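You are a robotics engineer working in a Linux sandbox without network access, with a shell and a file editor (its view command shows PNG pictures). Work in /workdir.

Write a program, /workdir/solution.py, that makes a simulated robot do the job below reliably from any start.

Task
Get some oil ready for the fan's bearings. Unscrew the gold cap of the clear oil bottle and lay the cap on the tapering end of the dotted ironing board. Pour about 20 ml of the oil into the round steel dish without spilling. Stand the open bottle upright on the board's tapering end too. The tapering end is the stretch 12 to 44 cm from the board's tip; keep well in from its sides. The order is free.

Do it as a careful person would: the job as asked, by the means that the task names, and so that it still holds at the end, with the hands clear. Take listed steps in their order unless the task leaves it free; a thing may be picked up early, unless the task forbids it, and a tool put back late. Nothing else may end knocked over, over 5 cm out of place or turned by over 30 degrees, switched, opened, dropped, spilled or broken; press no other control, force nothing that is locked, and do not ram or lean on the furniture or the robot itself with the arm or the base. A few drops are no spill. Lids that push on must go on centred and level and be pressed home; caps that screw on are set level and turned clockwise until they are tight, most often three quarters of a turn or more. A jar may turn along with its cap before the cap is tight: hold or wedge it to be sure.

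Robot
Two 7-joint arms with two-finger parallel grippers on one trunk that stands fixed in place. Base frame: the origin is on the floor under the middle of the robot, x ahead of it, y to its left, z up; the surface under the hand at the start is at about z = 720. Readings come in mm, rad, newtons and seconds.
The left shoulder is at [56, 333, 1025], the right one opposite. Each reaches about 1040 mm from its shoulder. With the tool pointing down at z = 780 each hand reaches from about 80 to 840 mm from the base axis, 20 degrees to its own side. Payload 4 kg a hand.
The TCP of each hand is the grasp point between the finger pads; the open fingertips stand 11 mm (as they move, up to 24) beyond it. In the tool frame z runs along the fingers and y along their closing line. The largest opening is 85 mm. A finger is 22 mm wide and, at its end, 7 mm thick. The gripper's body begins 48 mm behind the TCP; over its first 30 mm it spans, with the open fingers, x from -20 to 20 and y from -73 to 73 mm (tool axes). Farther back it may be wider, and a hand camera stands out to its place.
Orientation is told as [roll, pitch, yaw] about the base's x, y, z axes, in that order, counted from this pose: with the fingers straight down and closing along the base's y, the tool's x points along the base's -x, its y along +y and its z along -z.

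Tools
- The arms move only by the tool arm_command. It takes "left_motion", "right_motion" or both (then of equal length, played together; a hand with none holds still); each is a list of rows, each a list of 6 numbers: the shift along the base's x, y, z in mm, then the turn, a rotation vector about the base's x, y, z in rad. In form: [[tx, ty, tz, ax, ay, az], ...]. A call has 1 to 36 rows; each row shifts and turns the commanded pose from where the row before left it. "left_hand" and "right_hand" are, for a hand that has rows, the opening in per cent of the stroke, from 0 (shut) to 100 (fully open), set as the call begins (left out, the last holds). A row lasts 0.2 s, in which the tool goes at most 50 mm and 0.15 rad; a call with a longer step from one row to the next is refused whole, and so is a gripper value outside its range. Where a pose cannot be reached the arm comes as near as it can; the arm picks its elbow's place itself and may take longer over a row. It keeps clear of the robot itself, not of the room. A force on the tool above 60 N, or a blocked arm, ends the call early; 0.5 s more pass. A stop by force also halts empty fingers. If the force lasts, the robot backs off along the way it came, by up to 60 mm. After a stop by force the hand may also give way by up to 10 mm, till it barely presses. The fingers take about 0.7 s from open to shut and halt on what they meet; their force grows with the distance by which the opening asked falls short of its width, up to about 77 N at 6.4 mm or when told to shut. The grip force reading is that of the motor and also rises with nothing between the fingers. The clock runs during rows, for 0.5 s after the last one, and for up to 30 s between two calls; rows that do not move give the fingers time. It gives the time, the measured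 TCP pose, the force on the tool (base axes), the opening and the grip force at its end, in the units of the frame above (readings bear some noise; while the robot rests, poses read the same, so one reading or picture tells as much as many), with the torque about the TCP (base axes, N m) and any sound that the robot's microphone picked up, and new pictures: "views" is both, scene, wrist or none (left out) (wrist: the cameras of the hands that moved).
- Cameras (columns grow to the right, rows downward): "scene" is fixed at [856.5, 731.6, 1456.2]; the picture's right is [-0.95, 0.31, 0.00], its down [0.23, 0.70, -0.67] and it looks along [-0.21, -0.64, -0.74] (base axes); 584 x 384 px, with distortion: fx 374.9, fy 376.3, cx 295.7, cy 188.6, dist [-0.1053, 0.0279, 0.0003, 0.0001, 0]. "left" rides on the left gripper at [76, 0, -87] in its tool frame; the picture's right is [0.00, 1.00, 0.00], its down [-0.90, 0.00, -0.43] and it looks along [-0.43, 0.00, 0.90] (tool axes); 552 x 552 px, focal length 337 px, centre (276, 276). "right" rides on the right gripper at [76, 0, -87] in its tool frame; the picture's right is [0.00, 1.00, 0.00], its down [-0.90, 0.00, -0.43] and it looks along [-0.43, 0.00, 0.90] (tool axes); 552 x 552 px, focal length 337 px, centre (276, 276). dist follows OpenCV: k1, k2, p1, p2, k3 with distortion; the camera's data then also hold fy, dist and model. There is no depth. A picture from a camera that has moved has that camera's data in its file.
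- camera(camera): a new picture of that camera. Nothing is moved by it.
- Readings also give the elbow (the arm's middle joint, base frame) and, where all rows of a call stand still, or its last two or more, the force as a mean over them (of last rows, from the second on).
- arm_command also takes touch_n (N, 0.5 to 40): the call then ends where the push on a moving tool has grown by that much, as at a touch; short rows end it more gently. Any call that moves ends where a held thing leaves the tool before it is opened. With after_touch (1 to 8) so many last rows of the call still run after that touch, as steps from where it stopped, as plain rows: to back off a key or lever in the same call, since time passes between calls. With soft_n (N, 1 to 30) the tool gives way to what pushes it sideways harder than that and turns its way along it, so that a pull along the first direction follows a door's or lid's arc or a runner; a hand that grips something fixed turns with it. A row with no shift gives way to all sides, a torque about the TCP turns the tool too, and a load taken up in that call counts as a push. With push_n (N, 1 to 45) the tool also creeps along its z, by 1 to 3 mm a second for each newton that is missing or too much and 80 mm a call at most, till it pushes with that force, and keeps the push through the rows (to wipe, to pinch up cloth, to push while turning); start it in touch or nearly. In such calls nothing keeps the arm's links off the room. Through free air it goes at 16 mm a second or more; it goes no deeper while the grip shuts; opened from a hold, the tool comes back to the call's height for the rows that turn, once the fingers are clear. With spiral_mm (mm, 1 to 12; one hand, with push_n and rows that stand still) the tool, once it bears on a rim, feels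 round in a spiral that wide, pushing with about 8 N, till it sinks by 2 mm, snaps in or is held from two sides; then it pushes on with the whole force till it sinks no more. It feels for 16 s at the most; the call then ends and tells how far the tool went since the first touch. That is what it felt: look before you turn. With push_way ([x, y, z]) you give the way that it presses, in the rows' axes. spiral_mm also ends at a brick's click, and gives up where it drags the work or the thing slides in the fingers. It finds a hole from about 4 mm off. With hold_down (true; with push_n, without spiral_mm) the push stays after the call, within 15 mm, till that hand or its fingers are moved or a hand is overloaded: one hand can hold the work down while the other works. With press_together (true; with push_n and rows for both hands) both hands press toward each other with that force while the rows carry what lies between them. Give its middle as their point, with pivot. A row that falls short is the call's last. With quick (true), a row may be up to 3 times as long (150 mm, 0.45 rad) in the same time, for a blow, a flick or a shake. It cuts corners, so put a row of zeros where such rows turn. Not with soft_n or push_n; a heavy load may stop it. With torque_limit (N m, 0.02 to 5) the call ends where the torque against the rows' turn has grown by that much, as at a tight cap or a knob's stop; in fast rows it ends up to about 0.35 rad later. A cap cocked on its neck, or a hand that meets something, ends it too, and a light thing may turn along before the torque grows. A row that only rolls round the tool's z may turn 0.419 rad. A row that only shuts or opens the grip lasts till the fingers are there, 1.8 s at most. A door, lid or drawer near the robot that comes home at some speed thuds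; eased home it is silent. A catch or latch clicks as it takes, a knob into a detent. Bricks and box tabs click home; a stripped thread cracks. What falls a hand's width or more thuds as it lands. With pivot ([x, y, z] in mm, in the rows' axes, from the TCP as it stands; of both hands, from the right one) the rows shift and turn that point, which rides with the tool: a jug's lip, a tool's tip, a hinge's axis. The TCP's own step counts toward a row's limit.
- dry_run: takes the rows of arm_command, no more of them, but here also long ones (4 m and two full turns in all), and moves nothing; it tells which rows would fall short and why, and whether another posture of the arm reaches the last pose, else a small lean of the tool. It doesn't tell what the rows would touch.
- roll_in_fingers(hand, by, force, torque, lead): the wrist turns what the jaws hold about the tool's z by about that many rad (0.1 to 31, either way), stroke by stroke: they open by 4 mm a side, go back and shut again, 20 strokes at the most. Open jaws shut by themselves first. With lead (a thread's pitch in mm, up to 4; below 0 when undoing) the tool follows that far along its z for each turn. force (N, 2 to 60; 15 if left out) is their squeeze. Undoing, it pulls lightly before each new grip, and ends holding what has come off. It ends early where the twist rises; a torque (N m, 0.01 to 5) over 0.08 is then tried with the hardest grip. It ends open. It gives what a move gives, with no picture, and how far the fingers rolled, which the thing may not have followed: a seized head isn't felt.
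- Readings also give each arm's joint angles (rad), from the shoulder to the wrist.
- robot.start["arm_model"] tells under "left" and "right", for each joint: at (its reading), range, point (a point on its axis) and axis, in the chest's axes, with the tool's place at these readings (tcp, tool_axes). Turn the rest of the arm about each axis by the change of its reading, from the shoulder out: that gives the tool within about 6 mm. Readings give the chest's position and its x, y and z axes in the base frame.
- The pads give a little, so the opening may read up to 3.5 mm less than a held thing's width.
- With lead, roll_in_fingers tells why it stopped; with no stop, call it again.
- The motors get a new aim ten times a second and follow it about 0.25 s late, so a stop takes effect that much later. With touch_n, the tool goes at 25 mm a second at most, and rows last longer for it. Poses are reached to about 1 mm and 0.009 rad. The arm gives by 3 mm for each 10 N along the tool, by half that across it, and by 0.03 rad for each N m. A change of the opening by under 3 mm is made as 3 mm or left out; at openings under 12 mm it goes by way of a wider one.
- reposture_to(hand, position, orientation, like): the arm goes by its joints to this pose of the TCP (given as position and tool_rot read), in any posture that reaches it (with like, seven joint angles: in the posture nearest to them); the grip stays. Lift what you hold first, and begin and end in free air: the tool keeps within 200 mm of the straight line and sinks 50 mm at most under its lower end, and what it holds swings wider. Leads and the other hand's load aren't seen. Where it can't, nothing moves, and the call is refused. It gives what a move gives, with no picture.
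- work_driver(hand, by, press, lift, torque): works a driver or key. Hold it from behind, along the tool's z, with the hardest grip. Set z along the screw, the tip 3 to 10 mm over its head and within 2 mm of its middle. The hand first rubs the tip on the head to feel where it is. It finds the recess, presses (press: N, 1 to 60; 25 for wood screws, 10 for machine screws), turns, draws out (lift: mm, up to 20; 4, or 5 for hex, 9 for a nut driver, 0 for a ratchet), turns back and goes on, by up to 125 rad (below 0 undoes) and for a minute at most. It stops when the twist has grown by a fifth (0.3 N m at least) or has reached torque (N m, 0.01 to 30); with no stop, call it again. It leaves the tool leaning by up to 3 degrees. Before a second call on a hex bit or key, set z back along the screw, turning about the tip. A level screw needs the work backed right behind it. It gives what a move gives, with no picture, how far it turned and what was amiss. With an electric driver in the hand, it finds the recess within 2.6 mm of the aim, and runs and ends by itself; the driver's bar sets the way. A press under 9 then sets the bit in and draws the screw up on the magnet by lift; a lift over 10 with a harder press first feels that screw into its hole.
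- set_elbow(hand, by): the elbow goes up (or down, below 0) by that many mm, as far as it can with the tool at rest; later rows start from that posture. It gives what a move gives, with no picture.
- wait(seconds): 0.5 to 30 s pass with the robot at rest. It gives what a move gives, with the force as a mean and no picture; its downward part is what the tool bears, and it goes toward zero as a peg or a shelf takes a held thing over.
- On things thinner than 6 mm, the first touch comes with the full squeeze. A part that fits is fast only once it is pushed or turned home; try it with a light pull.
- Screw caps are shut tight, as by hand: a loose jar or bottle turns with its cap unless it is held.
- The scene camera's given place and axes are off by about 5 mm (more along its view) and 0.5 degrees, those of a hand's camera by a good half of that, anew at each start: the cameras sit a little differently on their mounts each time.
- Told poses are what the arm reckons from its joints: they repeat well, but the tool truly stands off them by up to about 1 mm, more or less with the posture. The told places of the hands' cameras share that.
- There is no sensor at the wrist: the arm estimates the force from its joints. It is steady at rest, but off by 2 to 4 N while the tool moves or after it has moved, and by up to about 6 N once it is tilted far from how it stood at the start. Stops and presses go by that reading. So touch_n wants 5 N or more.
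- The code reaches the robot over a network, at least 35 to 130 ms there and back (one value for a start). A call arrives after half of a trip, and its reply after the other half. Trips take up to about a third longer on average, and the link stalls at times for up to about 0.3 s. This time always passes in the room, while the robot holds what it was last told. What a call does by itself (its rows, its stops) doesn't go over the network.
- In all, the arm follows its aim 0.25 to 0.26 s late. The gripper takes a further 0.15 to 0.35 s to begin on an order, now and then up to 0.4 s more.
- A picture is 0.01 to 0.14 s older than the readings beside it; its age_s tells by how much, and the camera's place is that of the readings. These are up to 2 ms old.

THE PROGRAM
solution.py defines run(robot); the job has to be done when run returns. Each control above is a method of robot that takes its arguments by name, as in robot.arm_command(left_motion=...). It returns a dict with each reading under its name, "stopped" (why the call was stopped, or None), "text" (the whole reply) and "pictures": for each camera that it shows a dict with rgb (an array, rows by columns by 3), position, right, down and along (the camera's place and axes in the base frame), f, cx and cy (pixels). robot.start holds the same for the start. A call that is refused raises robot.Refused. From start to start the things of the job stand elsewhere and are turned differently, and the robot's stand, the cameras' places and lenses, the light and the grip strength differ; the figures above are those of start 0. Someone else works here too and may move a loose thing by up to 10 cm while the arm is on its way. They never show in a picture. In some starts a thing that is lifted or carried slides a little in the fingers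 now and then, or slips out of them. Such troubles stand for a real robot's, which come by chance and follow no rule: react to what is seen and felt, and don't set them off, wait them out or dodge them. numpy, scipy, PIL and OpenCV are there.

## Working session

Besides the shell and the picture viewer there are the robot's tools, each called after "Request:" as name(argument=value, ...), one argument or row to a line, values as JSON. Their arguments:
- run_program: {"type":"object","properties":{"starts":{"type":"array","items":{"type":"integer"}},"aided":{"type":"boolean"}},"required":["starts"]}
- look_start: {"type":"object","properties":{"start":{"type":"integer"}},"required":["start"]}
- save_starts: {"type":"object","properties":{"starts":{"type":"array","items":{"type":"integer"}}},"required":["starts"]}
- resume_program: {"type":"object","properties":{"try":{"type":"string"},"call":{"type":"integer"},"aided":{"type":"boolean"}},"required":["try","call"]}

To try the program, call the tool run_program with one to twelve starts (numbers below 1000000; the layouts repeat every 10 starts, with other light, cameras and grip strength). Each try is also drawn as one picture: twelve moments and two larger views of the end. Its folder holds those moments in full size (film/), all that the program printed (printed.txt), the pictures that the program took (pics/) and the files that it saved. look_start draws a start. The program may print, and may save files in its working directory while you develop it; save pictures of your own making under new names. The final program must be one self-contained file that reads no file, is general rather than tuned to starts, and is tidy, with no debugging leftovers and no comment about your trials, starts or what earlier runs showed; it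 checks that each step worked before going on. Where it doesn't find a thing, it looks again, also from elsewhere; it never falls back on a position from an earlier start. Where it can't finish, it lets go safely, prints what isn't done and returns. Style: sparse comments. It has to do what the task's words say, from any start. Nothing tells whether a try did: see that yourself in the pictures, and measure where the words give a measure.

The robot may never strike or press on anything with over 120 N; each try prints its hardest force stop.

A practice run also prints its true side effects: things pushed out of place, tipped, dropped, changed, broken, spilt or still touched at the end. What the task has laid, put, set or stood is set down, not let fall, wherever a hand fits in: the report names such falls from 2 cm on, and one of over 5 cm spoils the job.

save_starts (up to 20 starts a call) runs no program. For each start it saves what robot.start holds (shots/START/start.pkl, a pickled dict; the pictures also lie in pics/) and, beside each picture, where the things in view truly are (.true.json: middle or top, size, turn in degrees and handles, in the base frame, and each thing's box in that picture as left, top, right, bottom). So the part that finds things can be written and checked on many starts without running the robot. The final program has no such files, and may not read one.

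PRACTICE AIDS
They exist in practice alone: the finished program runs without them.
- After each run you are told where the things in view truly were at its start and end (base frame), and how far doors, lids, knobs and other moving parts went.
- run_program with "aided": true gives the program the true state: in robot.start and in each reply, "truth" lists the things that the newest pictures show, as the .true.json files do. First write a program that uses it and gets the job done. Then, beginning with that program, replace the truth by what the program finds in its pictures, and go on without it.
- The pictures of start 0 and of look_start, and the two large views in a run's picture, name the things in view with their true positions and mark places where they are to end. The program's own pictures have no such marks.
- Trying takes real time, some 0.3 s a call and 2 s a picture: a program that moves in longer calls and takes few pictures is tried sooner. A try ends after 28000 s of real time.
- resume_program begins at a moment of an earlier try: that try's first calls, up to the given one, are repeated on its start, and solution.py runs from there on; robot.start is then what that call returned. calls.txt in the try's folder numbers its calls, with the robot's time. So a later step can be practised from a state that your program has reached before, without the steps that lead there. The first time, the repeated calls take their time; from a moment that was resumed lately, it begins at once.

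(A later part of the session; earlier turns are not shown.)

Request:
run_program(
  starts=[8,1,2,3,4,5],
  aided=true,
)

```text
start 8: the program ran to its end; ended at 57 s after 29 calls; force stops 0; side effects: oil bottle is still touched; picture: runs/010_start8/film.png
truly, at the start (base frame, mm): oil bottle middle [699.0, 40.0, 786.0], turned 131.0 degrees; ironing board nose top [845.0, 190.0, 720.0], turned -90.0 degrees; steel parts dish middle [951.0, 87.0, 733.0], turned 28.0 degrees; swing knob middle [351.0, 480.0, 1118.0], slid to 0.0 (shut 0.0, open 9.0); fan motor middle [302.0, 441.0, 1073.0], turned to 2.2 degrees (shut -42.0, open 42.0); speed dial middle [313.0, 386.0, 861.0], turned to 0.0 degrees (shut 0.0, open 135.0); tilt neck middle [271.0, 417.0, 995.0], turned to 25.0 degrees (shut 0.0, open 25.0); motor cover middle [248.0, 398.0, 1106.0], turned -51.0 degrees; motor shaft middle [227.0, 380.0, 1119.0], turned to -9.3 degrees (shut 0.0, open 360.0); fan cord middle [356.0, 445.0, 748.0]; fan column middle [283.0, 425.0, 772.0], slid to -0.6 (shut -100.0, open 150.0); small oil cup middle [520.0, -550.0, 734.0], turned -90.0 degrees; rim ring clip middle [644.0, -516.0, 727.0], turned to 80.0 degrees (shut 0.0, open 80.0); fan plug middle [306.0, 516.0, 761.0], turned -159.0 degrees; oil bottle cap middle [699.0, 40.0, 844.0], turned 131.0 degrees; cross-head screwdriver middle [782.0, 221.0, 733.0], turned 76.0 degrees
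truly, at the end (base frame, mm): oil bottle middle [855.0, 100.0, 866.0], turned 156.0 degrees; ironing board nose top [845.0, 190.0, 720.0], turned -90.0 degrees; steel parts dish middle [951.0, 87.0, 733.0], turned 28.0 degrees; oil bottle cap middle [855.0, 100.0, 924.0], turned 156.0 degrees; cover screw middle [847.0, 33.0, 723.0], turned -80.0 degrees; cover screw middle [853.0, 22.0, 723.0], turned -73.0 degrees; cover screw middle [856.0, 11.0, 723.0], turned -65.0 degrees; cross-head screwdriver middle [782.0, 221.0, 733.0], turned 76.0 degrees; grease tin lid middle [790.0, -5.0, 737.0], turned -90.0 degrees; grease tin middle [790.0, -5.0, 730.0], turned -90.0 degrees; pink rag middle [769.0, -74.0, 722.0], its own corners [[694.0, -85.0, 720.0], [745.0, -142.0, 721.0], [835.0, -60.0, 720.0], [801.0, -9.0, 720.0]], 100% lying open; small oil cup middle [520.0, -550.0, 734.0], turned -90.0 degrees; rim ring clip middle [644.0, -516.0, 727.0], turned to 80.0 degrees (shut 0.0, open 80.0); toy lizard middle [1228.0, 126.0, 902.0], turned -76.0 degrees; toy truck middle [1235.0, 34.0, 905.0], turned -86.0 degrees; door bolt middle [1257.0, 218.0, 817.0], slid to 0.0 (shut 0.0, open 34.0)
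truly, parts that move: swing knob slides from 0 (shut) to 9 (open) mm: 0 at the start, 0 to 0 on the way, 0 at the end; fan motor turns from -42 (shut) to 42 (open) degrees: 2.2 at the start, 2.2 to 2.2 on the way, 2.2 at the end; speed dial turns from 0 (shut) to 135 (open) degrees: 0 at the start, 0 to 0 on the way, 0 at the end; tilt neck turns from 0 (shut) to 25 (open) degrees: 25 at the start, 25 to 25 on the way, 25 at the end; motor shaft turns from 0 (shut) to 360 (open) degrees: -9.3 at the start, -9.3 to -9.3 on the way, -9.3 at the end; fan column slides from -100 (shut) to 150 (open) mm: -0.6 at the start, -0.6 to -0.6 on the way, -0.6 at the end; rim ring clip turns from 0 (shut) to 80 (open) degrees: 80 at the start, 80 to 80 on the way, 80 at the end; door bolt slides from 0 (shut) to 34 (open) mm: 0 at the start, 0 to 0 on the way, 0 at the end
start 0.0 ([699.0, 40.0, 786.0], 0, [-174.0, -302.0, 224.0]) [951.0, 87.0, 733.0] 85.2 None q [-0.61, 0.59, 1.38]
want [ 0.89  0.68  1.45  1.41 -0.91  1.19  0.53] 0.0
s1 None ([699.0, 40.0, 786.0], 0, [-111.0, 231.0, 281.0]) [951.0, 87.0, 733.0] 85.2 None q [0.87, 0.65, 1.16]
s2 None ([699.0, 40.0, 786.0], 0, [-109.0, 40.0, 283.0]) [951.0, 87.0, 733.0] 85.2 None q [1.1, 0.8, 1.26]
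want [ 1.1   1.29  0.93  2.41 -0.03 -1.59 -0.92] 0.0
pre None ([699.0, 40.0, 786.0], 0, [-70.0, 1.0, 140.0]) [951.0, 87.0, 733.0] 85.2 None q [1.06, 1.24, -1.58]
back90 None ([699.0, 40.0, 786.0], 0, [-1.0, -0.0, 95.0]) [951.0, 87.0, 733.0] 85.2 None q [1.03, 1.43, -1.57]
back55 None ([699.0, 40.0, 786.0], 0, [-1.0, -1.0, 60.0]) [951.0, 87.0, 733.0] 85.2 None q [1.02, 1.42, -1.46]
back25 None ([699.0, 40.0, 786.0], 0, [-1.0, 1.0, 30.0]) [951.0, 87.0, 733.0] 85.2 None q [1.0, 1.43, -1.38]
back0 None ([699.0, 40.0, 786.0], 0, [0.0, -1.0, 5.0]) [951.0, 87.0, 733.0] 85.2 None q [0.98, 1.43, -1.31]
grip None ([699.0, 39.0, 787.0], 0, [0.0, 0.0, 6.0]) [951.0, 87.0, 733.0] 38.4 None q [0.99, 1.44, -1.3]
lift None ([699.0, 40.0, 812.0], 0, [-0.0, -0.0, 5.0]) [951.0, 87.0, 733.0] 38.4 None q [0.99, 1.37, -1.29]
lift None ([699.0, 40.0, 846.0], 0, [0.0, 0.0, 5.0]) [951.0, 87.0, 733.0] 38.4 None q [1.0, 1.3, -1.26]
hold None ([674.0, -83.0, 867.0], 0, [-0.0, -0.0, 5.0]) [951.0, 87.0, 733.0] 38.4 None q [1.18, 1.23, -1.04]
back None ([855.0, 101.0, 866.0], 1, [-0.0, -0.0, 5.0]) [951.0, 87.0, 733.0] 38.4 None q [0.94, 1.35, -0.54]
waited None ([855.0, 100.0, 866.0], 0, [-0.0, 1.0, 5.0]) [951.0, 87.0, 733.0] 38.4 None q [0.94, 1.35, -0.54]

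start 1: the program ran to its end; ended at 55 s after 29 calls; force stops 0; side effects: oil bottle is still touched; picture: runs/010_start1/film.png
truly, at the start (base frame, mm): oil bottle middle [1001.0, 38.0, 786.0], turned 32.0 degrees; ironing board nose top [845.0, 240.0, 720.0], turned -90.0 degrees; steel parts dish middle [918.0, 313.0, 733.0], turned -96.0 degrees; fan motor middle [303.0, 491.0, 1073.0], turned to -0.0 degrees (shut -42.0, open 42.0); tilt neck middle [271.0, 467.0, 996.0], turned to 25.0 degrees (shut 0.0, open 25.0); motor cover middle [247.0, 449.0, 1106.0], turned -53.0 degrees; speed dial middle [313.0, 436.0, 861.0], turned to 0.0 degrees (shut 0.0, open 135.0); motor shaft middle [225.0, 432.0, 1119.0], turned to -0.0 degrees (shut 0.0, open 360.0); fan cord middle [357.0, 492.0, 749.0]; fan column middle [284.0, 475.0, 772.0], slid to -0.0 (shut -100.0, open 150.0); pink rag middle [769.0, -24.0, 722.0], its own corners [[694.0, -35.0, 720.0], [745.0, -92.0, 721.0], [835.0, -10.0, 720.0], [801.0, 41.0, 720.0]], 100% lying open; fan plug middle [308.0, 563.0, 761.0], turned -160.0 degrees; rim ring clip middle [644.0, -466.0, 727.0], turned to 80.0 degrees (shut 0.0, open 80.0); small oil cup middle [520.0, -500.0, 734.0], turned -90.0 degrees; cross-head screwdriver middle [782.0, 271.0, 733.0], turned 76.0 degrees
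truly, at the end (base frame, mm): oil bottle middle [855.0, 99.0, 868.0], turned 49.0 degrees; ironing board nose top [845.0, 240.0, 720.0], turned -90.0 degrees; steel parts dish middle [918.0, 313.0, 733.0], turned -96.0 degrees; oil bottle cap middle [856.0, 99.0, 926.0], turned 49.0 degrees; cover screw middle [847.0, 83.0, 723.0], turned -80.0 degrees; cover screw middle [853.0, 72.0, 723.0], turned -73.0 degrees; cover screw middle [856.0, 61.0, 723.0], turned -65.0 degrees; grease tin lid middle [790.0, 45.0, 737.0], turned -90.0 degrees; grease tin middle [790.0, 45.0, 730.0], turned -90.0 degrees; cross-head screwdriver middle [782.0, 271.0, 733.0], turned 76.0 degrees; pink rag middle [769.0, -24.0, 722.0], its own corners [[694.0, -35.0, 720.0], [745.0, -92.0, 721.0], [835.0, -10.0, 720.0], [801.0, 41.0, 720.0]], 100% lying open; small oil cup middle [520.0, -500.0, 734.0], turned -90.0 degrees; rim ring clip middle [644.0, -466.0, 727.0], turned to 80.0 degrees (shut 0.0, open 80.0); toy truck middle [1235.0, 84.0, 905.0], turned -86.0 degrees; toy lizard middle [1228.0, 176.0, 902.0], turned -76.0 degrees; grease brush middle [484.0, -600.0, 724.0], turned -90.0 degrees
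truly, parts that move: fan motor turns from -42 (shut) to 42 (open) degrees: -0 at the start, -0 to -0 on the way, -0 at the end; tilt neck turns from 0 (shut) to 25 (open) degrees: 25 at the start, 25 to 25 on the way, 25 at the end; speed dial turns from 0 (shut) to 135 (open) degrees: 0 at the start, 0 to 0 on the way, 0 at the end; motor shaft turns from 0 (shut) to 360 (open) degrees: -0 at the start, -0 to -0 on the way, -0 at the end; fan column slides from -100 (shut) to 150 (open) mm: -0 at the start, -0 to -0 on the way, -0 at the end; rim ring clip turns from 0 (shut) to 80 (open) degrees: 80 at the start, 80 to 80 on the way, 80 at the end; door bolt slides from 0 (shut) to 34 (open) mm: 0 at the start, 0 to 0 on the way, 0 at the end
start 0.0 ([1001.0, 38.0, 786.0], 0, [-532.0, -239.0, 264.0]) [918.0, 313.0, 733.0] 85.3 None q [-0.62, 0.46, 1.41]
want [ 0.89  0.68  1.45  1.41 -0.91  1.19  0.53] 0.0
s1 None ([1001.0, 38.0, 786.0], 0, [158.0, 232.0, 424.0]) [918.0, 313.0, 733.0] 85.3 None q [0.87, 0.64, 1.16]
s2 None ([1001.0, 38.0, 786.0], 0, [157.0, 41.0, 423.0]) [918.0, 313.0, 733.0] 85.3 None q [1.1, 0.8, 1.25]
want [ 0.77  1.33  0.94  1.43  0.1  -0.78 -0.98] 0.0
pre None ([1001.0, 38.0, 786.0], 0, [-70.0, 1.0, 140.0]) [918.0, 313.0, 733.0] 85.3 None q [0.76, 1.32, -0.78]
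back90 None ([1001.0, 38.0, 786.0], 0, [-1.0, -0.0, 95.0]) [918.0, 313.0, 733.0] 85.3 None q [0.71, 1.49, -0.73]
back55 None ([1001.0, 38.0, 786.0], 0, [1.0, -0.0, 61.0]) [918.0, 313.0, 733.0] 85.3 None q [0.66, 1.54, -0.61]
back25 None ([1001.0, 38.0, 786.0], 0, [-2.0, -0.0, 31.0]) [918.0, 313.0, 733.0] 85.3 None q [0.6, 1.59, -0.51]
back0 None ([1001.0, 38.0, 786.0], 0, [-1.0, -0.0, 5.0]) [918.0, 313.0, 733.0] 85.3 None q [0.53, 1.64, -0.39]
grip None ([1002.0, 36.0, 787.0], 1, [0.0, 1.0, 6.0]) [918.0, 313.0, 733.0] 38.0 None q [0.53, 1.64, -0.39]
lift None ([1002.0, 38.0, 812.0], 1, [1.0, 1.0, 5.0]) [918.0, 313.0, 733.0] 38.0 None q [0.54, 1.58, -0.4]
lift None ([1001.0, 37.0, 847.0], 1, [1.0, 0.0, 6.0]) [918.0, 313.0, 733.0] 38.0 None q [0.55, 1.51, -0.4]
hold None ([676.0, -83.0, 869.0], 1, [1.0, 0.0, 6.0]) [918.0, 313.0, 733.0] 38.0 None q [1.2, 1.25, -1.04]
back None ([855.0, 99.0, 868.0], 1, [2.0, 0.0, 5.0]) [918.0, 313.0, 733.0] 38.0 None q [0.96, 1.37, -0.52]
waited None ([855.0, 99.0, 868.0], 0, [2.0, 0.0, 5.0]) [918.0, 313.0, 733.0] 38.0 None q [0.96, 1.37, -0.52]

start 2: the program ran to its end; ended at 53 s after 29 calls; force stops 0; side effects: oil bottle is still touched; picture: runs/010_start2/film.png
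truly, at the start (base frame, mm): oil bottle middle [1003.0, 49.0, 786.0], turned 160.0 degrees; ironing board nose top [845.0, 240.0, 720.0], turned -90.0 degrees; steel parts dish middle [919.0, 191.0, 733.0], turned -22.0 degrees; fan motor middle [303.0, 491.0, 1073.0], turned to -0.0 degrees (shut -42.0, open 42.0); motor cover middle [247.0, 449.0, 1106.0], turned -53.0 degrees; swing knob middle [353.0, 528.0, 1118.0], slid to 0.0 (shut 0.0, open 9.0); cross-head screwdriver middle [782.0, 271.0, 733.0], turned 76.0 degrees; fan cord middle [357.0, 492.0, 749.0]; fan column middle [284.0, 475.0, 772.0], slid to -0.0 (shut -100.0, open 150.0); pink rag middle [769.0, -24.0, 722.0], its own corners [[694.0, -35.0, 720.0], [745.0, -92.0, 721.0], [835.0, -10.0, 720.0], [801.0, 41.0, 720.0]], 100% lying open; grease tin lid middle [790.0, 45.0, 737.0], turned -90.0 degrees; grease tin middle [790.0, 45.0, 730.0], turned -90.0 degrees; rim ring clip middle [644.0, -466.0, 727.0], turned to 80.0 degrees (shut 0.0, open 80.0); small oil cup middle [520.0, -500.0, 734.0], turned -90.0 degrees
truly, at the end (base frame, mm): oil bottle middle [855.0, 101.0, 865.0], turned 177.0 degrees; ironing board nose top [845.0, 240.0, 720.0], turned -90.0 degrees; steel parts dish middle [919.0, 191.0, 733.0], turned -22.0 degrees; oil bottle cap middle [855.0, 101.0, 923.0], turned 177.0 degrees; cover screw middle [847.0, 83.0, 723.0], turned -80.0 degrees; cover screw middle [853.0, 72.0, 723.0], turned -73.0 degrees; cover screw middle [856.0, 61.0, 723.0], turned -65.0 degrees; grease tin lid middle [790.0, 45.0, 737.0], turned -90.0 degrees; grease tin middle [790.0, 45.0, 730.0], turned -90.0 degrees; cross-head screwdriver middle [782.0, 271.0, 733.0], turned 76.0 degrees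; pink rag middle [769.0, -24.0, 722.0], its own corners [[694.0, -35.0, 720.0], [745.0, -92.0, 721.0], [835.0, -10.0, 720.0], [801.0, 41.0, 720.0]], 100% lying open; small oil cup middle [520.0, -500.0, 734.0], turned -90.0 degrees; rim ring clip middle [644.0, -466.0, 727.0], turned to 80.0 degrees (shut 0.0, open 80.0); toy truck middle [1235.0, 84.0, 905.0], turned -86.0 degrees; toy lizard middle [1228.0, 176.0, 902.0], turned -76.0 degrees; grease brush middle [484.0, -600.0, 724.0], turned -90.0 degrees
truly, parts that move: fan motor turns from -42 (shut) to 42 (open) degrees: -0 at the start, -0 to -0 on the way, -0 at the end; swing knob slides from 0 (shut) to 9 (open) mm: 0 at the start, 0 to 0 on the way, 0 at the end; fan column slides from -100 (shut) to 150 (open) mm: -0 at the start, -0 to -0 on the way, -0 at the end; rim ring clip turns from 0 (shut) to 80 (open) degrees: 80 at the start, 80 to 80 on the way, 80 at the end; door bolt slides from 0 (shut) to 34 (open) mm: 0 at the start, 0 to 0 on the way, 0 at the end
start 0.0 ([1003.0, 49.0, 786.0], 0, [-511.0, -181.0, 200.0]) [919.0, 191.0, 733.0] 85.1 None q [-0.31, 0.5, 1.24]
want [ 0.89  0.68  1.45  1.41 -0.91  1.19  0.53] 0.0
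s1 None ([1003.0, 49.0, 786.0], 0, [156.0, 221.0, 426.0]) [919.0, 191.0, 733.0] 85.1 None q [0.88, 0.64, 1.16]
s2 None ([1003.0, 49.0, 786.0], 0, [158.0, 30.0, 424.0]) [919.0, 191.0, 733.0] 85.1 None q [1.1, 0.8, 1.24]
want [ 0.76  1.33  0.94  1.43  0.1  -0.79 -0.98] 0.0
pre None ([1003.0, 49.0, 786.0], 0, [-69.0, -0.0, 140.0]) [919.0, 191.0, 733.0] 85.1 None q [0.76, 1.32, -0.78]
back90 None ([1003.0, 49.0, 786.0], 0, [-1.0, -0.0, 95.0]) [919.0, 191.0, 733.0] 85.1 None q [0.7, 1.5, -0.74]
back55 None ([1003.0, 49.0, 786.0], 0, [-1.0, 0.0, 60.0]) [919.0, 191.0, 733.0] 85.1 None q [0.64, 1.54, -0.62]
back25 None ([1003.0, 49.0, 786.0], 0, [-1.0, 0.0, 30.0]) [919.0, 191.0, 733.0] 85.1 None q [0.59, 1.59, -0.5]
back0 None ([1003.0, 49.0, 786.0], 0, [-0.0, 0.0, 6.0]) [919.0, 191.0, 733.0] 85.1 None q [0.53, 1.63, -0.4]
grip None ([1003.0, 49.0, 787.0], 0, [-0.0, 0.0, 6.0]) [919.0, 191.0, 733.0] 38.3 None q [0.53, 1.64, -0.4]
lift None ([1004.0, 50.0, 811.0], 0, [-0.0, -0.0, 6.0]) [919.0, 191.0, 733.0] 38.3 None q [0.53, 1.58, -0.4]
lift None ([1003.0, 48.0, 846.0], 0, [-0.0, -0.0, 6.0]) [919.0, 191.0, 733.0] 38.3 None q [0.54, 1.51, -0.4]
hold None ([676.0, -83.0, 867.0], 0, [-1.0, -0.0, 6.0]) [919.0, 191.0, 733.0] 38.3 None q [1.2, 1.25, -1.04]
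back None ([855.0, 101.0, 865.0], 0, [-1.0, 0.0, 6.0]) [919.0, 191.0, 733.0] 38.3 None q [0.96, 1.37, -0.53]
waited None ([855.0, 101.0, 865.0], 0, [-1.0, -0.0, 6.0]) [919.0, 191.0, 733.0] 38.3 None q [0.96, 1.37, -0.53]

start 3: the program ran to its end; ended at 54 s after 29 calls; force stops 0; side effects: oil bottle tipped; fan head was changed; picture: runs/010_start3/film.png
truly, at the start (base frame, mm): oil bottle middle [682.0, 112.0, 786.0], turned 139.0 degrees; ironing board nose top [845.0, 240.0, 720.0], turned -90.0 degrees; steel parts dish middle [932.0, 220.0, 733.0], turned 115.0 degrees; speed dial middle [313.0, 436.0, 861.0], turned to 0.0 degrees (shut 0.0, open 135.0); fan motor middle [303.0, 491.0, 1073.0], turned to -0.0 degrees (shut -42.0, open 42.0); tilt neck middle [271.0, 467.0, 996.0], turned to 25.0 degrees (shut 0.0, open 25.0); fan cord middle [357.0, 492.0, 749.0]; motor cover middle [247.0, 449.0, 1106.0], turned -53.0 degrees; oil bottle cap middle [682.0, 112.0, 844.0], turned 139.0 degrees; fan column middle [284.0, 475.0, 772.0], slid to -0.0 (shut -100.0, open 150.0); fan plug middle [308.0, 563.0, 761.0], turned -160.0 degrees; cross-head screwdriver middle [782.0, 271.0, 733.0], turned 76.0 degrees; pink rag middle [769.0, -24.0, 722.0], its own corners [[694.0, -35.0, 720.0], [745.0, -92.0, 721.0], [835.0, -10.0, 720.0], [801.0, 41.0, 720.0]], 100% lying open; grease tin lid middle [790.0, 45.0, 737.0], turned -90.0 degrees; grease tin middle [790.0, 45.0, 730.0], turned -90.0 degrees
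truly, at the end (base frame, mm): oil bottle middle [389.0, 267.0, 19.0], turned 64.0 degrees; ironing board nose top [845.0, 240.0, 720.0], turned -90.0 degrees; steel parts dish middle [932.0, 220.0, 733.0], turned 115.0 degrees; cover screw middle [856.0, 61.0, 723.0], turned -65.0 degrees; grease tin lid middle [790.0, 45.0, 737.0], turned -90.0 degrees; grease tin middle [790.0, 45.0, 730.0], turned -90.0 degrees; cross-head screwdriver middle [782.0, 271.0, 733.0], turned 76.0 degrees; pink rag middle [769.0, -24.0, 722.0], its own corners [[694.0, -35.0, 720.0], [745.0, -92.0, 721.0], [835.0, -10.0, 720.0], [801.0, 41.0, 720.0]], 100% lying open; small oil cup middle [520.0, -500.0, 734.0], turned -90.0 degrees; rim ring clip middle [644.0, -466.0, 727.0], turned to 80.0 degrees (shut 0.0, open 80.0); toy truck middle [1235.0, 84.0, 905.0], turned -86.0 degrees; toy lizard middle [1228.0, 176.0, 902.0], turned -76.0 degrees; grease brush middle [484.0, -600.0, 724.0], turned -90.0 degrees; guard nut middle [570.0, -640.0, 728.0], turned -90.0 degrees; spiral notebook middle [1246.0, -60.0, 894.0], turned -90.0 degrees; spiral notebook middle [1246.0, -63.0, 906.0], turned -90.0 degrees
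truly, parts that move: speed dial turns from 0 (shut) to 135 (open) degrees: 0 at the start, 0 to 0 on the way, 0 at the end; fan motor turns from -42 (shut) to 42 (open) degrees: -0 at the start, -0 to -0 on the way, -0 at the end; tilt neck turns from 0 (shut) to 25 (open) degrees: 25 at the start, 25 to 25 on the way, 25 at the end; fan column slides from -100 (shut) to 150 (open) mm: -0 at the start, -0 to -0 on the way, -0 at the end; rim ring clip turns from 0 (shut) to 80 (open) degrees: 80 at the start, 80 to 80 on the way, 80 at the end
start 0.0 ([682.0, 112.0, 786.0], 0, [-142.0, -311.0, 202.0]) [932.0, 220.0, 733.0] 85.1 None q [0.26, 0.54, 1.3]
want [ 0.89  0.68  1.45  1.41 -0.91  1.19  0.53] 0.0
s1 None ([682.0, 112.0, 786.0], 0, [-125.0, 159.0, 274.0]) [932.0, 220.0, 733.0] 85.1 None q [0.88, 0.65, 1.16]
s2 None ([682.0, 112.0, 786.0], 0, [-126.0, -32.0, 275.0]) [932.0, 220.0, 733.0] 85.1 None q [1.1, 0.81, 1.25]
want [-0.19  1.25 -0.68  2.48  0.09 -1.74  0.7 ] 7.2
pre None ([389.0, 267.0, 19.0], 90, [-889.0, -49.0, -20.0]) [932.0, 220.0, 733.0] 85.1 None q [-0.2, 1.26, -1.76]
back90 None ([389.0, 267.0, 19.0], 90, [-884.0, -49.0, -10.0]) [932.0, 220.0, 733.0] 85.1 None q [-0.26, 1.36, -1.81]
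back55 None ([389.0, 267.0, 19.0], 90, [-883.0, -47.0, -9.0]) [932.0, 220.0, 733.0] 85.1 None q [-0.35, 1.47, -1.79]
back25 None ([389.0, 267.0, 19.0], 90, [-882.0, -46.0, -7.0]) [932.0, 220.0, 733.0] 85.1 None q [-0.42, 1.58, -1.77]
back0 None ([389.0, 267.0, 19.0], 90, [-884.0, -46.0, -14.0]) [932.0, 220.0, 733.0] 85.1 stopped in row 2 (left hand): the arm was blocked; the commanded pose is now the measured one q [-0.43, 1.6, -1.77]
grip None ([389.0, 267.0, 19.0], 90, [-884.0, -42.0, -9.0]) [932.0, 220.0, 733.0] 30.3 None q [-0.42, 1.6, -1.77]
lift None ([389.0, 267.0, 19.0], 90, [-884.0, -44.0, -9.0]) [932.0, 220.0, 733.0] 30.3 stopped in row 2 (left hand): the arm was blocked; the commanded pose is now the measured one q [-0.46, 1.68, -1.75]
lift None ([389.0, 267.0, 19.0], 90, [-887.0, -40.0, -10.0]) [932.0, 220.0, 733.0] 30.3 stopped in row 2 (left hand): the arm was blocked; the commanded pose is now the measured one q [-0.47, 1.73, -1.75]
hold None ([389.0, 267.0, 19.0], 90, [-919.0, -155.0, -229.0]) [932.0, 220.0, 733.0] 30.3 None q [-0.09, 1.69, -1.24]
back None ([389.0, 267.0, 19.0], 90, [-927.0, -159.0, -277.0]) [932.0, 220.0, 733.0] 30.3 None q [-0.15, 1.68, -1.3]
waited None ([389.0, 267.0, 19.0], 90, [-926.0, -162.0, -276.0]) [932.0, 220.0, 733.0] 30.3 None q [-0.15, 1.68, -1.3]

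start 4: the program ran to its end; ended at 56 s after 29 calls; force stops 0; side effects: oil bottle is still touched; picture: runs/010_start4/film.png
truly, at the start (base frame, mm): oil bottle middle [777.0, 168.0, 786.0], turned -129.0 degrees; ironing board nose top [845.0, 290.0, 720.0], turned -90.0 degrees; steel parts dish middle [900.0, 355.0, 733.0], turned 76.0 degrees; fan motor middle [303.0, 541.0, 1073.0], turned to -0.0 degrees (shut -42.0, open 42.0); swing knob middle [353.0, 578.0, 1118.0], slid to 0.0 (shut 0.0, open 9.0); motor cover middle [247.0, 499.0, 1106.0], turned -53.0 degrees; motor shaft middle [225.0, 482.0, 1119.0], turned to -0.0 degrees (shut 0.0, open 360.0); speed dial middle [313.0, 486.0, 861.0], turned to 0.0 degrees (shut 0.0, open 135.0); fan cord middle [357.0, 542.0, 749.0]; fan column middle [284.0, 525.0, 772.0], slid to -0.0 (shut -100.0, open 150.0); pink rag middle [769.0, 26.0, 722.0], its own corners [[694.0, 15.0, 720.0], [745.0, -42.0, 721.0], [835.0, 40.0, 720.0], [801.0, 91.0, 720.0]], 100% lying open; oil bottle cap middle [777.0, 168.0, 844.0], turned -129.0 degrees; grease tin lid middle [790.0, 95.0, 737.0], turned -90.0 degrees; fan plug middle [308.0, 613.0, 761.0], turned -160.0 degrees; grease tin middle [790.0, 95.0, 730.0], turned -90.0 degrees; rim ring clip middle [644.0, -416.0, 727.0], turned to 80.0 degrees (shut 0.0, open 80.0)
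truly, at the end (base frame, mm): oil bottle middle [856.0, 99.0, 866.0], turned -116.0 degrees; ironing board nose top [845.0, 290.0, 720.0], turned -90.0 degrees; steel parts dish middle [900.0, 355.0, 733.0], turned 76.0 degrees; oil bottle cap middle [856.0, 99.0, 924.0], turned -116.0 degrees; grease tin lid middle [790.0, 95.0, 737.0], turned -90.0 degrees; cover screw middle [856.0, 111.0, 723.0], turned -65.0 degrees; pink rag middle [769.0, 26.0, 722.0], its own corners [[694.0, 15.0, 720.0], [745.0, -42.0, 721.0], [835.0, 40.0, 720.0], [801.0, 91.0, 720.0]], 100% lying open; cross-head screwdriver middle [782.0, 321.0, 733.0], turned 76.0 degrees; small oil cup middle [520.0, -450.0, 734.0], turned -90.0 degrees; rim ring clip middle [644.0, -416.0, 727.0], turned to 80.0 degrees (shut 0.0, open 80.0); grease brush middle [484.0, -550.0, 724.0], turned -90.0 degrees; toy truck middle [1235.0, 134.0, 905.0], turned -86.0 degrees; guard nut middle [570.0, -590.0, 728.0], turned -90.0 degrees; toy lizard middle [1228.0, 226.0, 902.0], turned -76.0 degrees; fan propeller middle [889.0, -311.0, 756.0], turned -40.0 degrees; spiral notebook middle [1246.0, -10.0, 894.0], turned -90.0 degrees
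truly, parts that move: fan motor turns from -42 (shut) to 42 (open) degrees: -0 at the start, -0 to -0 on the way, -0 at the end; swing knob slides from 0 (shut) to 9 (open) mm: 0 at the start, 0 to 0 on the way, 0 at the end; motor shaft turns from 0 (shut) to 360 (open) degrees: -0 at the start, -0 to -0 on the way, -0 at the end; speed dial turns from 0 (shut) to 135 (open) degrees: 0 at the start, 0 to 0 on the way, 0 at the end; fan column slides from -100 (shut) to 150 (open) mm: -0 at the start, -0 to -0 on the way, -0 at the end; rim ring clip turns from 0 (shut) to 80 (open) degrees: 80 at the start, 80 to 80 on the way, 80 at the end
start 0.0 ([777.0, 168.0, 786.0], 0, [-311.0, -236.0, 281.0]) [900.0, 355.0, 733.0] 85.3 None q [0.67, 0.43, 1.49]
want [ 0.89  0.68  1.45  1.41 -0.91  1.19  0.53] 0.0
s1 None ([777.0, 168.0, 786.0], 0, [-42.0, 101.0, 319.0]) [900.0, 355.0, 733.0] 85.3 None q [0.88, 0.64, 1.15]
s2 None ([777.0, 168.0, 786.0], 0, [-42.0, -90.0, 319.0]) [900.0, 355.0, 733.0] 85.3 None q [1.1, 0.8, 1.25]
want [ 0.89  1.27  0.95  2.31 -0.   -1.48 -0.92] 0.0
pre None ([777.0, 168.0, 786.0], 0, [-69.0, 1.0, 140.0]) [900.0, 355.0, 733.0] 85.3 None q [0.9, 1.27, -1.47]
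back90 None ([777.0, 168.0, 786.0], 0, [-1.0, -0.0, 95.0]) [900.0, 355.0, 733.0] 85.3 None q [0.86, 1.46, -1.45]
back55 None ([777.0, 168.0, 786.0], 0, [-2.0, 0.0, 61.0]) [900.0, 355.0, 733.0] 85.3 None q [0.83, 1.45, -1.35]
back25 None ([777.0, 168.0, 786.0], 0, [-1.0, -0.0, 30.0]) [900.0, 355.0, 733.0] 85.3 None q [0.82, 1.46, -1.26]
back0 None ([777.0, 168.0, 786.0], 0, [0.0, 0.0, 6.0]) [900.0, 355.0, 733.0] 85.3 None q [0.79, 1.47, -1.2]
grip None ([777.0, 168.0, 787.0], 0, [0.0, 0.0, 5.0]) [900.0, 355.0, 733.0] 38.5 None q [0.79, 1.47, -1.2]
lift None ([777.0, 167.0, 812.0], 0, [0.0, 0.0, 5.0]) [900.0, 355.0, 733.0] 38.5 None q [0.81, 1.42, -1.19]
lift None ([777.0, 167.0, 847.0], 0, [0.0, 1.0, 5.0]) [900.0, 355.0, 733.0] 38.5 None q [0.81, 1.33, -1.17]
hold None ([674.0, -83.0, 867.0], 0, [0.0, 0.0, 5.0]) [900.0, 355.0, 733.0] 38.5 None q [1.2, 1.25, -1.05]
back None ([856.0, 100.0, 866.0], 0, [-0.0, 0.0, 5.0]) [900.0, 355.0, 733.0] 38.5 None q [0.96, 1.37, -0.52]
waited None ([856.0, 99.0, 866.0], 0, [-0.0, 1.0, 6.0]) [900.0, 355.0, 733.0] 38.5 None q [0.96, 1.37, -0.52]

start 5: the program ran to its end; ended at 55 s after 29 calls; force stops 0; side effects: oil bottle is still touched; picture: runs/010_start5/film.png
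truly, at the start (base frame, mm): oil bottle middle [1001.0, 44.0, 786.0], turned -96.0 degrees; ironing board nose top [845.0, 240.0, 720.0], turned -90.0 degrees; steel parts dish middle [909.0, 286.0, 733.0], turned -18.0 degrees; speed dial middle [313.0, 436.0, 861.0], turned to 0.0 degrees (shut 0.0, open 135.0); fan motor middle [303.0, 491.0, 1073.0], turned to -0.0 degrees (shut -42.0, open 42.0); swing knob middle [353.0, 528.0, 1118.0], slid to 0.0 (shut 0.0, open 9.0); tilt neck middle [271.0, 467.0, 996.0], turned to 25.0 degrees (shut 0.0, open 25.0); motor cover middle [247.0, 449.0, 1106.0], turned -53.0 degrees; motor shaft middle [225.0, 432.0, 1119.0], turned to -0.0 degrees (shut 0.0, open 360.0); fan cord middle [357.0, 492.0, 749.0]; cross-head screwdriver middle [782.0, 271.0, 733.0], turned 76.0 degrees; fan column middle [284.0, 475.0, 772.0], slid to -0.0 (shut -100.0, open 150.0); fan plug middle [308.0, 563.0, 761.0], turned -160.0 degrees
truly, at the end (base frame, mm): oil bottle middle [856.0, 100.0, 867.0], turned -79.0 degrees; steel parts dish middle [909.0, 286.0, 733.0], turned -18.0 degrees; oil bottle cap middle [855.0, 100.0, 925.0], turned -79.0 degrees; cover screw middle [856.0, 61.0, 723.0], turned -65.0 degrees; grease tin lid middle [790.0, 45.0, 737.0], turned -90.0 degrees; grease tin middle [790.0, 45.0, 730.0], turned -90.0 degrees; pink rag middle [769.0, -24.0, 722.0], its own corners [[694.0, -35.0, 720.0], [745.0, -92.0, 721.0], [835.0, -10.0, 720.0], [801.0, 41.0, 720.0]], 100% lying open; small oil cup middle [520.0, -500.0, 734.0], turned -90.0 degrees; rim ring clip middle [644.0, -466.0, 727.0], turned to 80.0 degrees (shut 0.0, open 80.0); toy truck middle [1235.0, 84.0, 905.0], turned -86.0 degrees; toy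 lizard middle [1228.0, 176.0, 902.0], turned -76.0 degrees; grease brush middle [484.0, -600.0, 724.0], turned -90.0 degrees; guard nut middle [570.0, -640.0, 728.0], turned -90.0 degrees; spiral notebook middle [1246.0, -60.0, 894.0], turned -90.0 degrees; spiral notebook middle [1246.0, -63.0, 906.0], turned -90.0 degrees; air conditioner remote middle [1278.0, 148.0, 955.0], turned -90.0 degrees
truly, parts that move: speed dial turns from 0 (shut) to 135 (open) degrees: 0 at the start, 0 to 0 on the way, 0 at the end; fan motor turns from -42 (shut) to 42 (open) degrees: -0 at the start, -0 to -0 on the way, -0 at the end; swing knob slides from 0 (shut) to 9 (open) mm: 0 at the start, 0 to 0 on the way, 0 at the end; tilt neck turns from 0 (shut) to 25 (open) degrees: 25 at the start, 25 to 25 on the way, 25 at the end; motor shaft turns from 0 (shut) to 360 (open) degrees: -0 at the start, -0 to -0 on the way, -0 at the end; fan column slides from -100 (shut) to 150 (open) mm: -0 at the start, -0 to -0 on the way, -0 at the end; rim ring clip turns from 0 (shut) to 80 (open) degrees: 80 at the start, 80 to 80 on the way, 80 at the end; door bolt slides from 0 (shut) to 34 (open) mm: 0 at the start, 0 to 0 on the way, 0 at the end
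start 0.0 ([1001.0, 44.0, 786.0], 0, [-460.0, -272.0, 214.0]) [909.0, 286.0, 733.0] 85.2 None q [-0.3, 0.5, 1.29]
want [ 0.89  0.68  1.45  1.41 -0.91  1.19  0.53] 0.0
s1 None ([1001.0, 44.0, 786.0], 0, [157.0, 223.0, 425.0]) [909.0, 286.0, 733.0] 85.2 None q [0.88, 0.65, 1.16]
s2 None ([1001.0, 44.0, 786.0], 0, [156.0, 36.0, 423.0]) [909.0, 286.0, 733.0] 85.2 None q [1.1, 0.8, 1.25]
want [ 0.77  1.33  0.94  1.43  0.1  -0.79 -0.98] 0.0
pre None ([1001.0, 44.0, 786.0], 0, [-70.0, 1.0, 140.0]) [909.0, 286.0, 733.0] 85.2 None q [0.76, 1.31, -0.79]
back90 None ([1001.0, 44.0, 786.0], 0, [-0.0, -1.0, 95.0]) [909.0, 286.0, 733.0] 85.2 None q [0.71, 1.51, -0.74]
back55 None ([1001.0, 44.0, 786.0], 0, [-1.0, 0.0, 60.0]) [909.0, 286.0, 733.0] 85.2 None q [0.65, 1.54, -0.61]
back25 None ([1001.0, 44.0, 786.0], 0, [-1.0, 0.0, 31.0]) [909.0, 286.0, 733.0] 85.2 None q [0.59, 1.58, -0.52]
back0 None ([1001.0, 44.0, 786.0], 0, [-1.0, 0.0, 5.0]) [909.0, 286.0, 733.0] 85.2 None q [0.53, 1.63, -0.39]
grip None ([1001.0, 44.0, 786.0], 0, [-1.0, 0.0, 5.0]) [909.0, 286.0, 733.0] 38.0 None q [0.53, 1.63, -0.39]
lift None ([1001.0, 43.0, 811.0], 0, [-1.0, 1.0, 5.0]) [909.0, 286.0, 733.0] 38.0 None q [0.55, 1.58, -0.4]
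lift None ([1001.0, 44.0, 846.0], 0, [-1.0, -0.0, 5.0]) [909.0, 286.0, 733.0] 38.0 None q [0.55, 1.51, -0.39]
hold None ([674.0, -82.0, 866.0], 0, [-1.0, 0.0, 6.0]) [909.0, 286.0, 733.0] 38.0 None q [1.21, 1.26, -1.05]
back None ([856.0, 101.0, 866.0], 1, [-1.0, -0.0, 6.0]) [909.0, 286.0, 733.0] 38.0 None q [0.96, 1.37, -0.52]
waited None ([856.0, 100.0, 867.0], 1, [-0.0, -0.0, 5.0]) [909.0, 286.0, 733.0] 38.0 None q [0.96, 1.37, -0.52]
```

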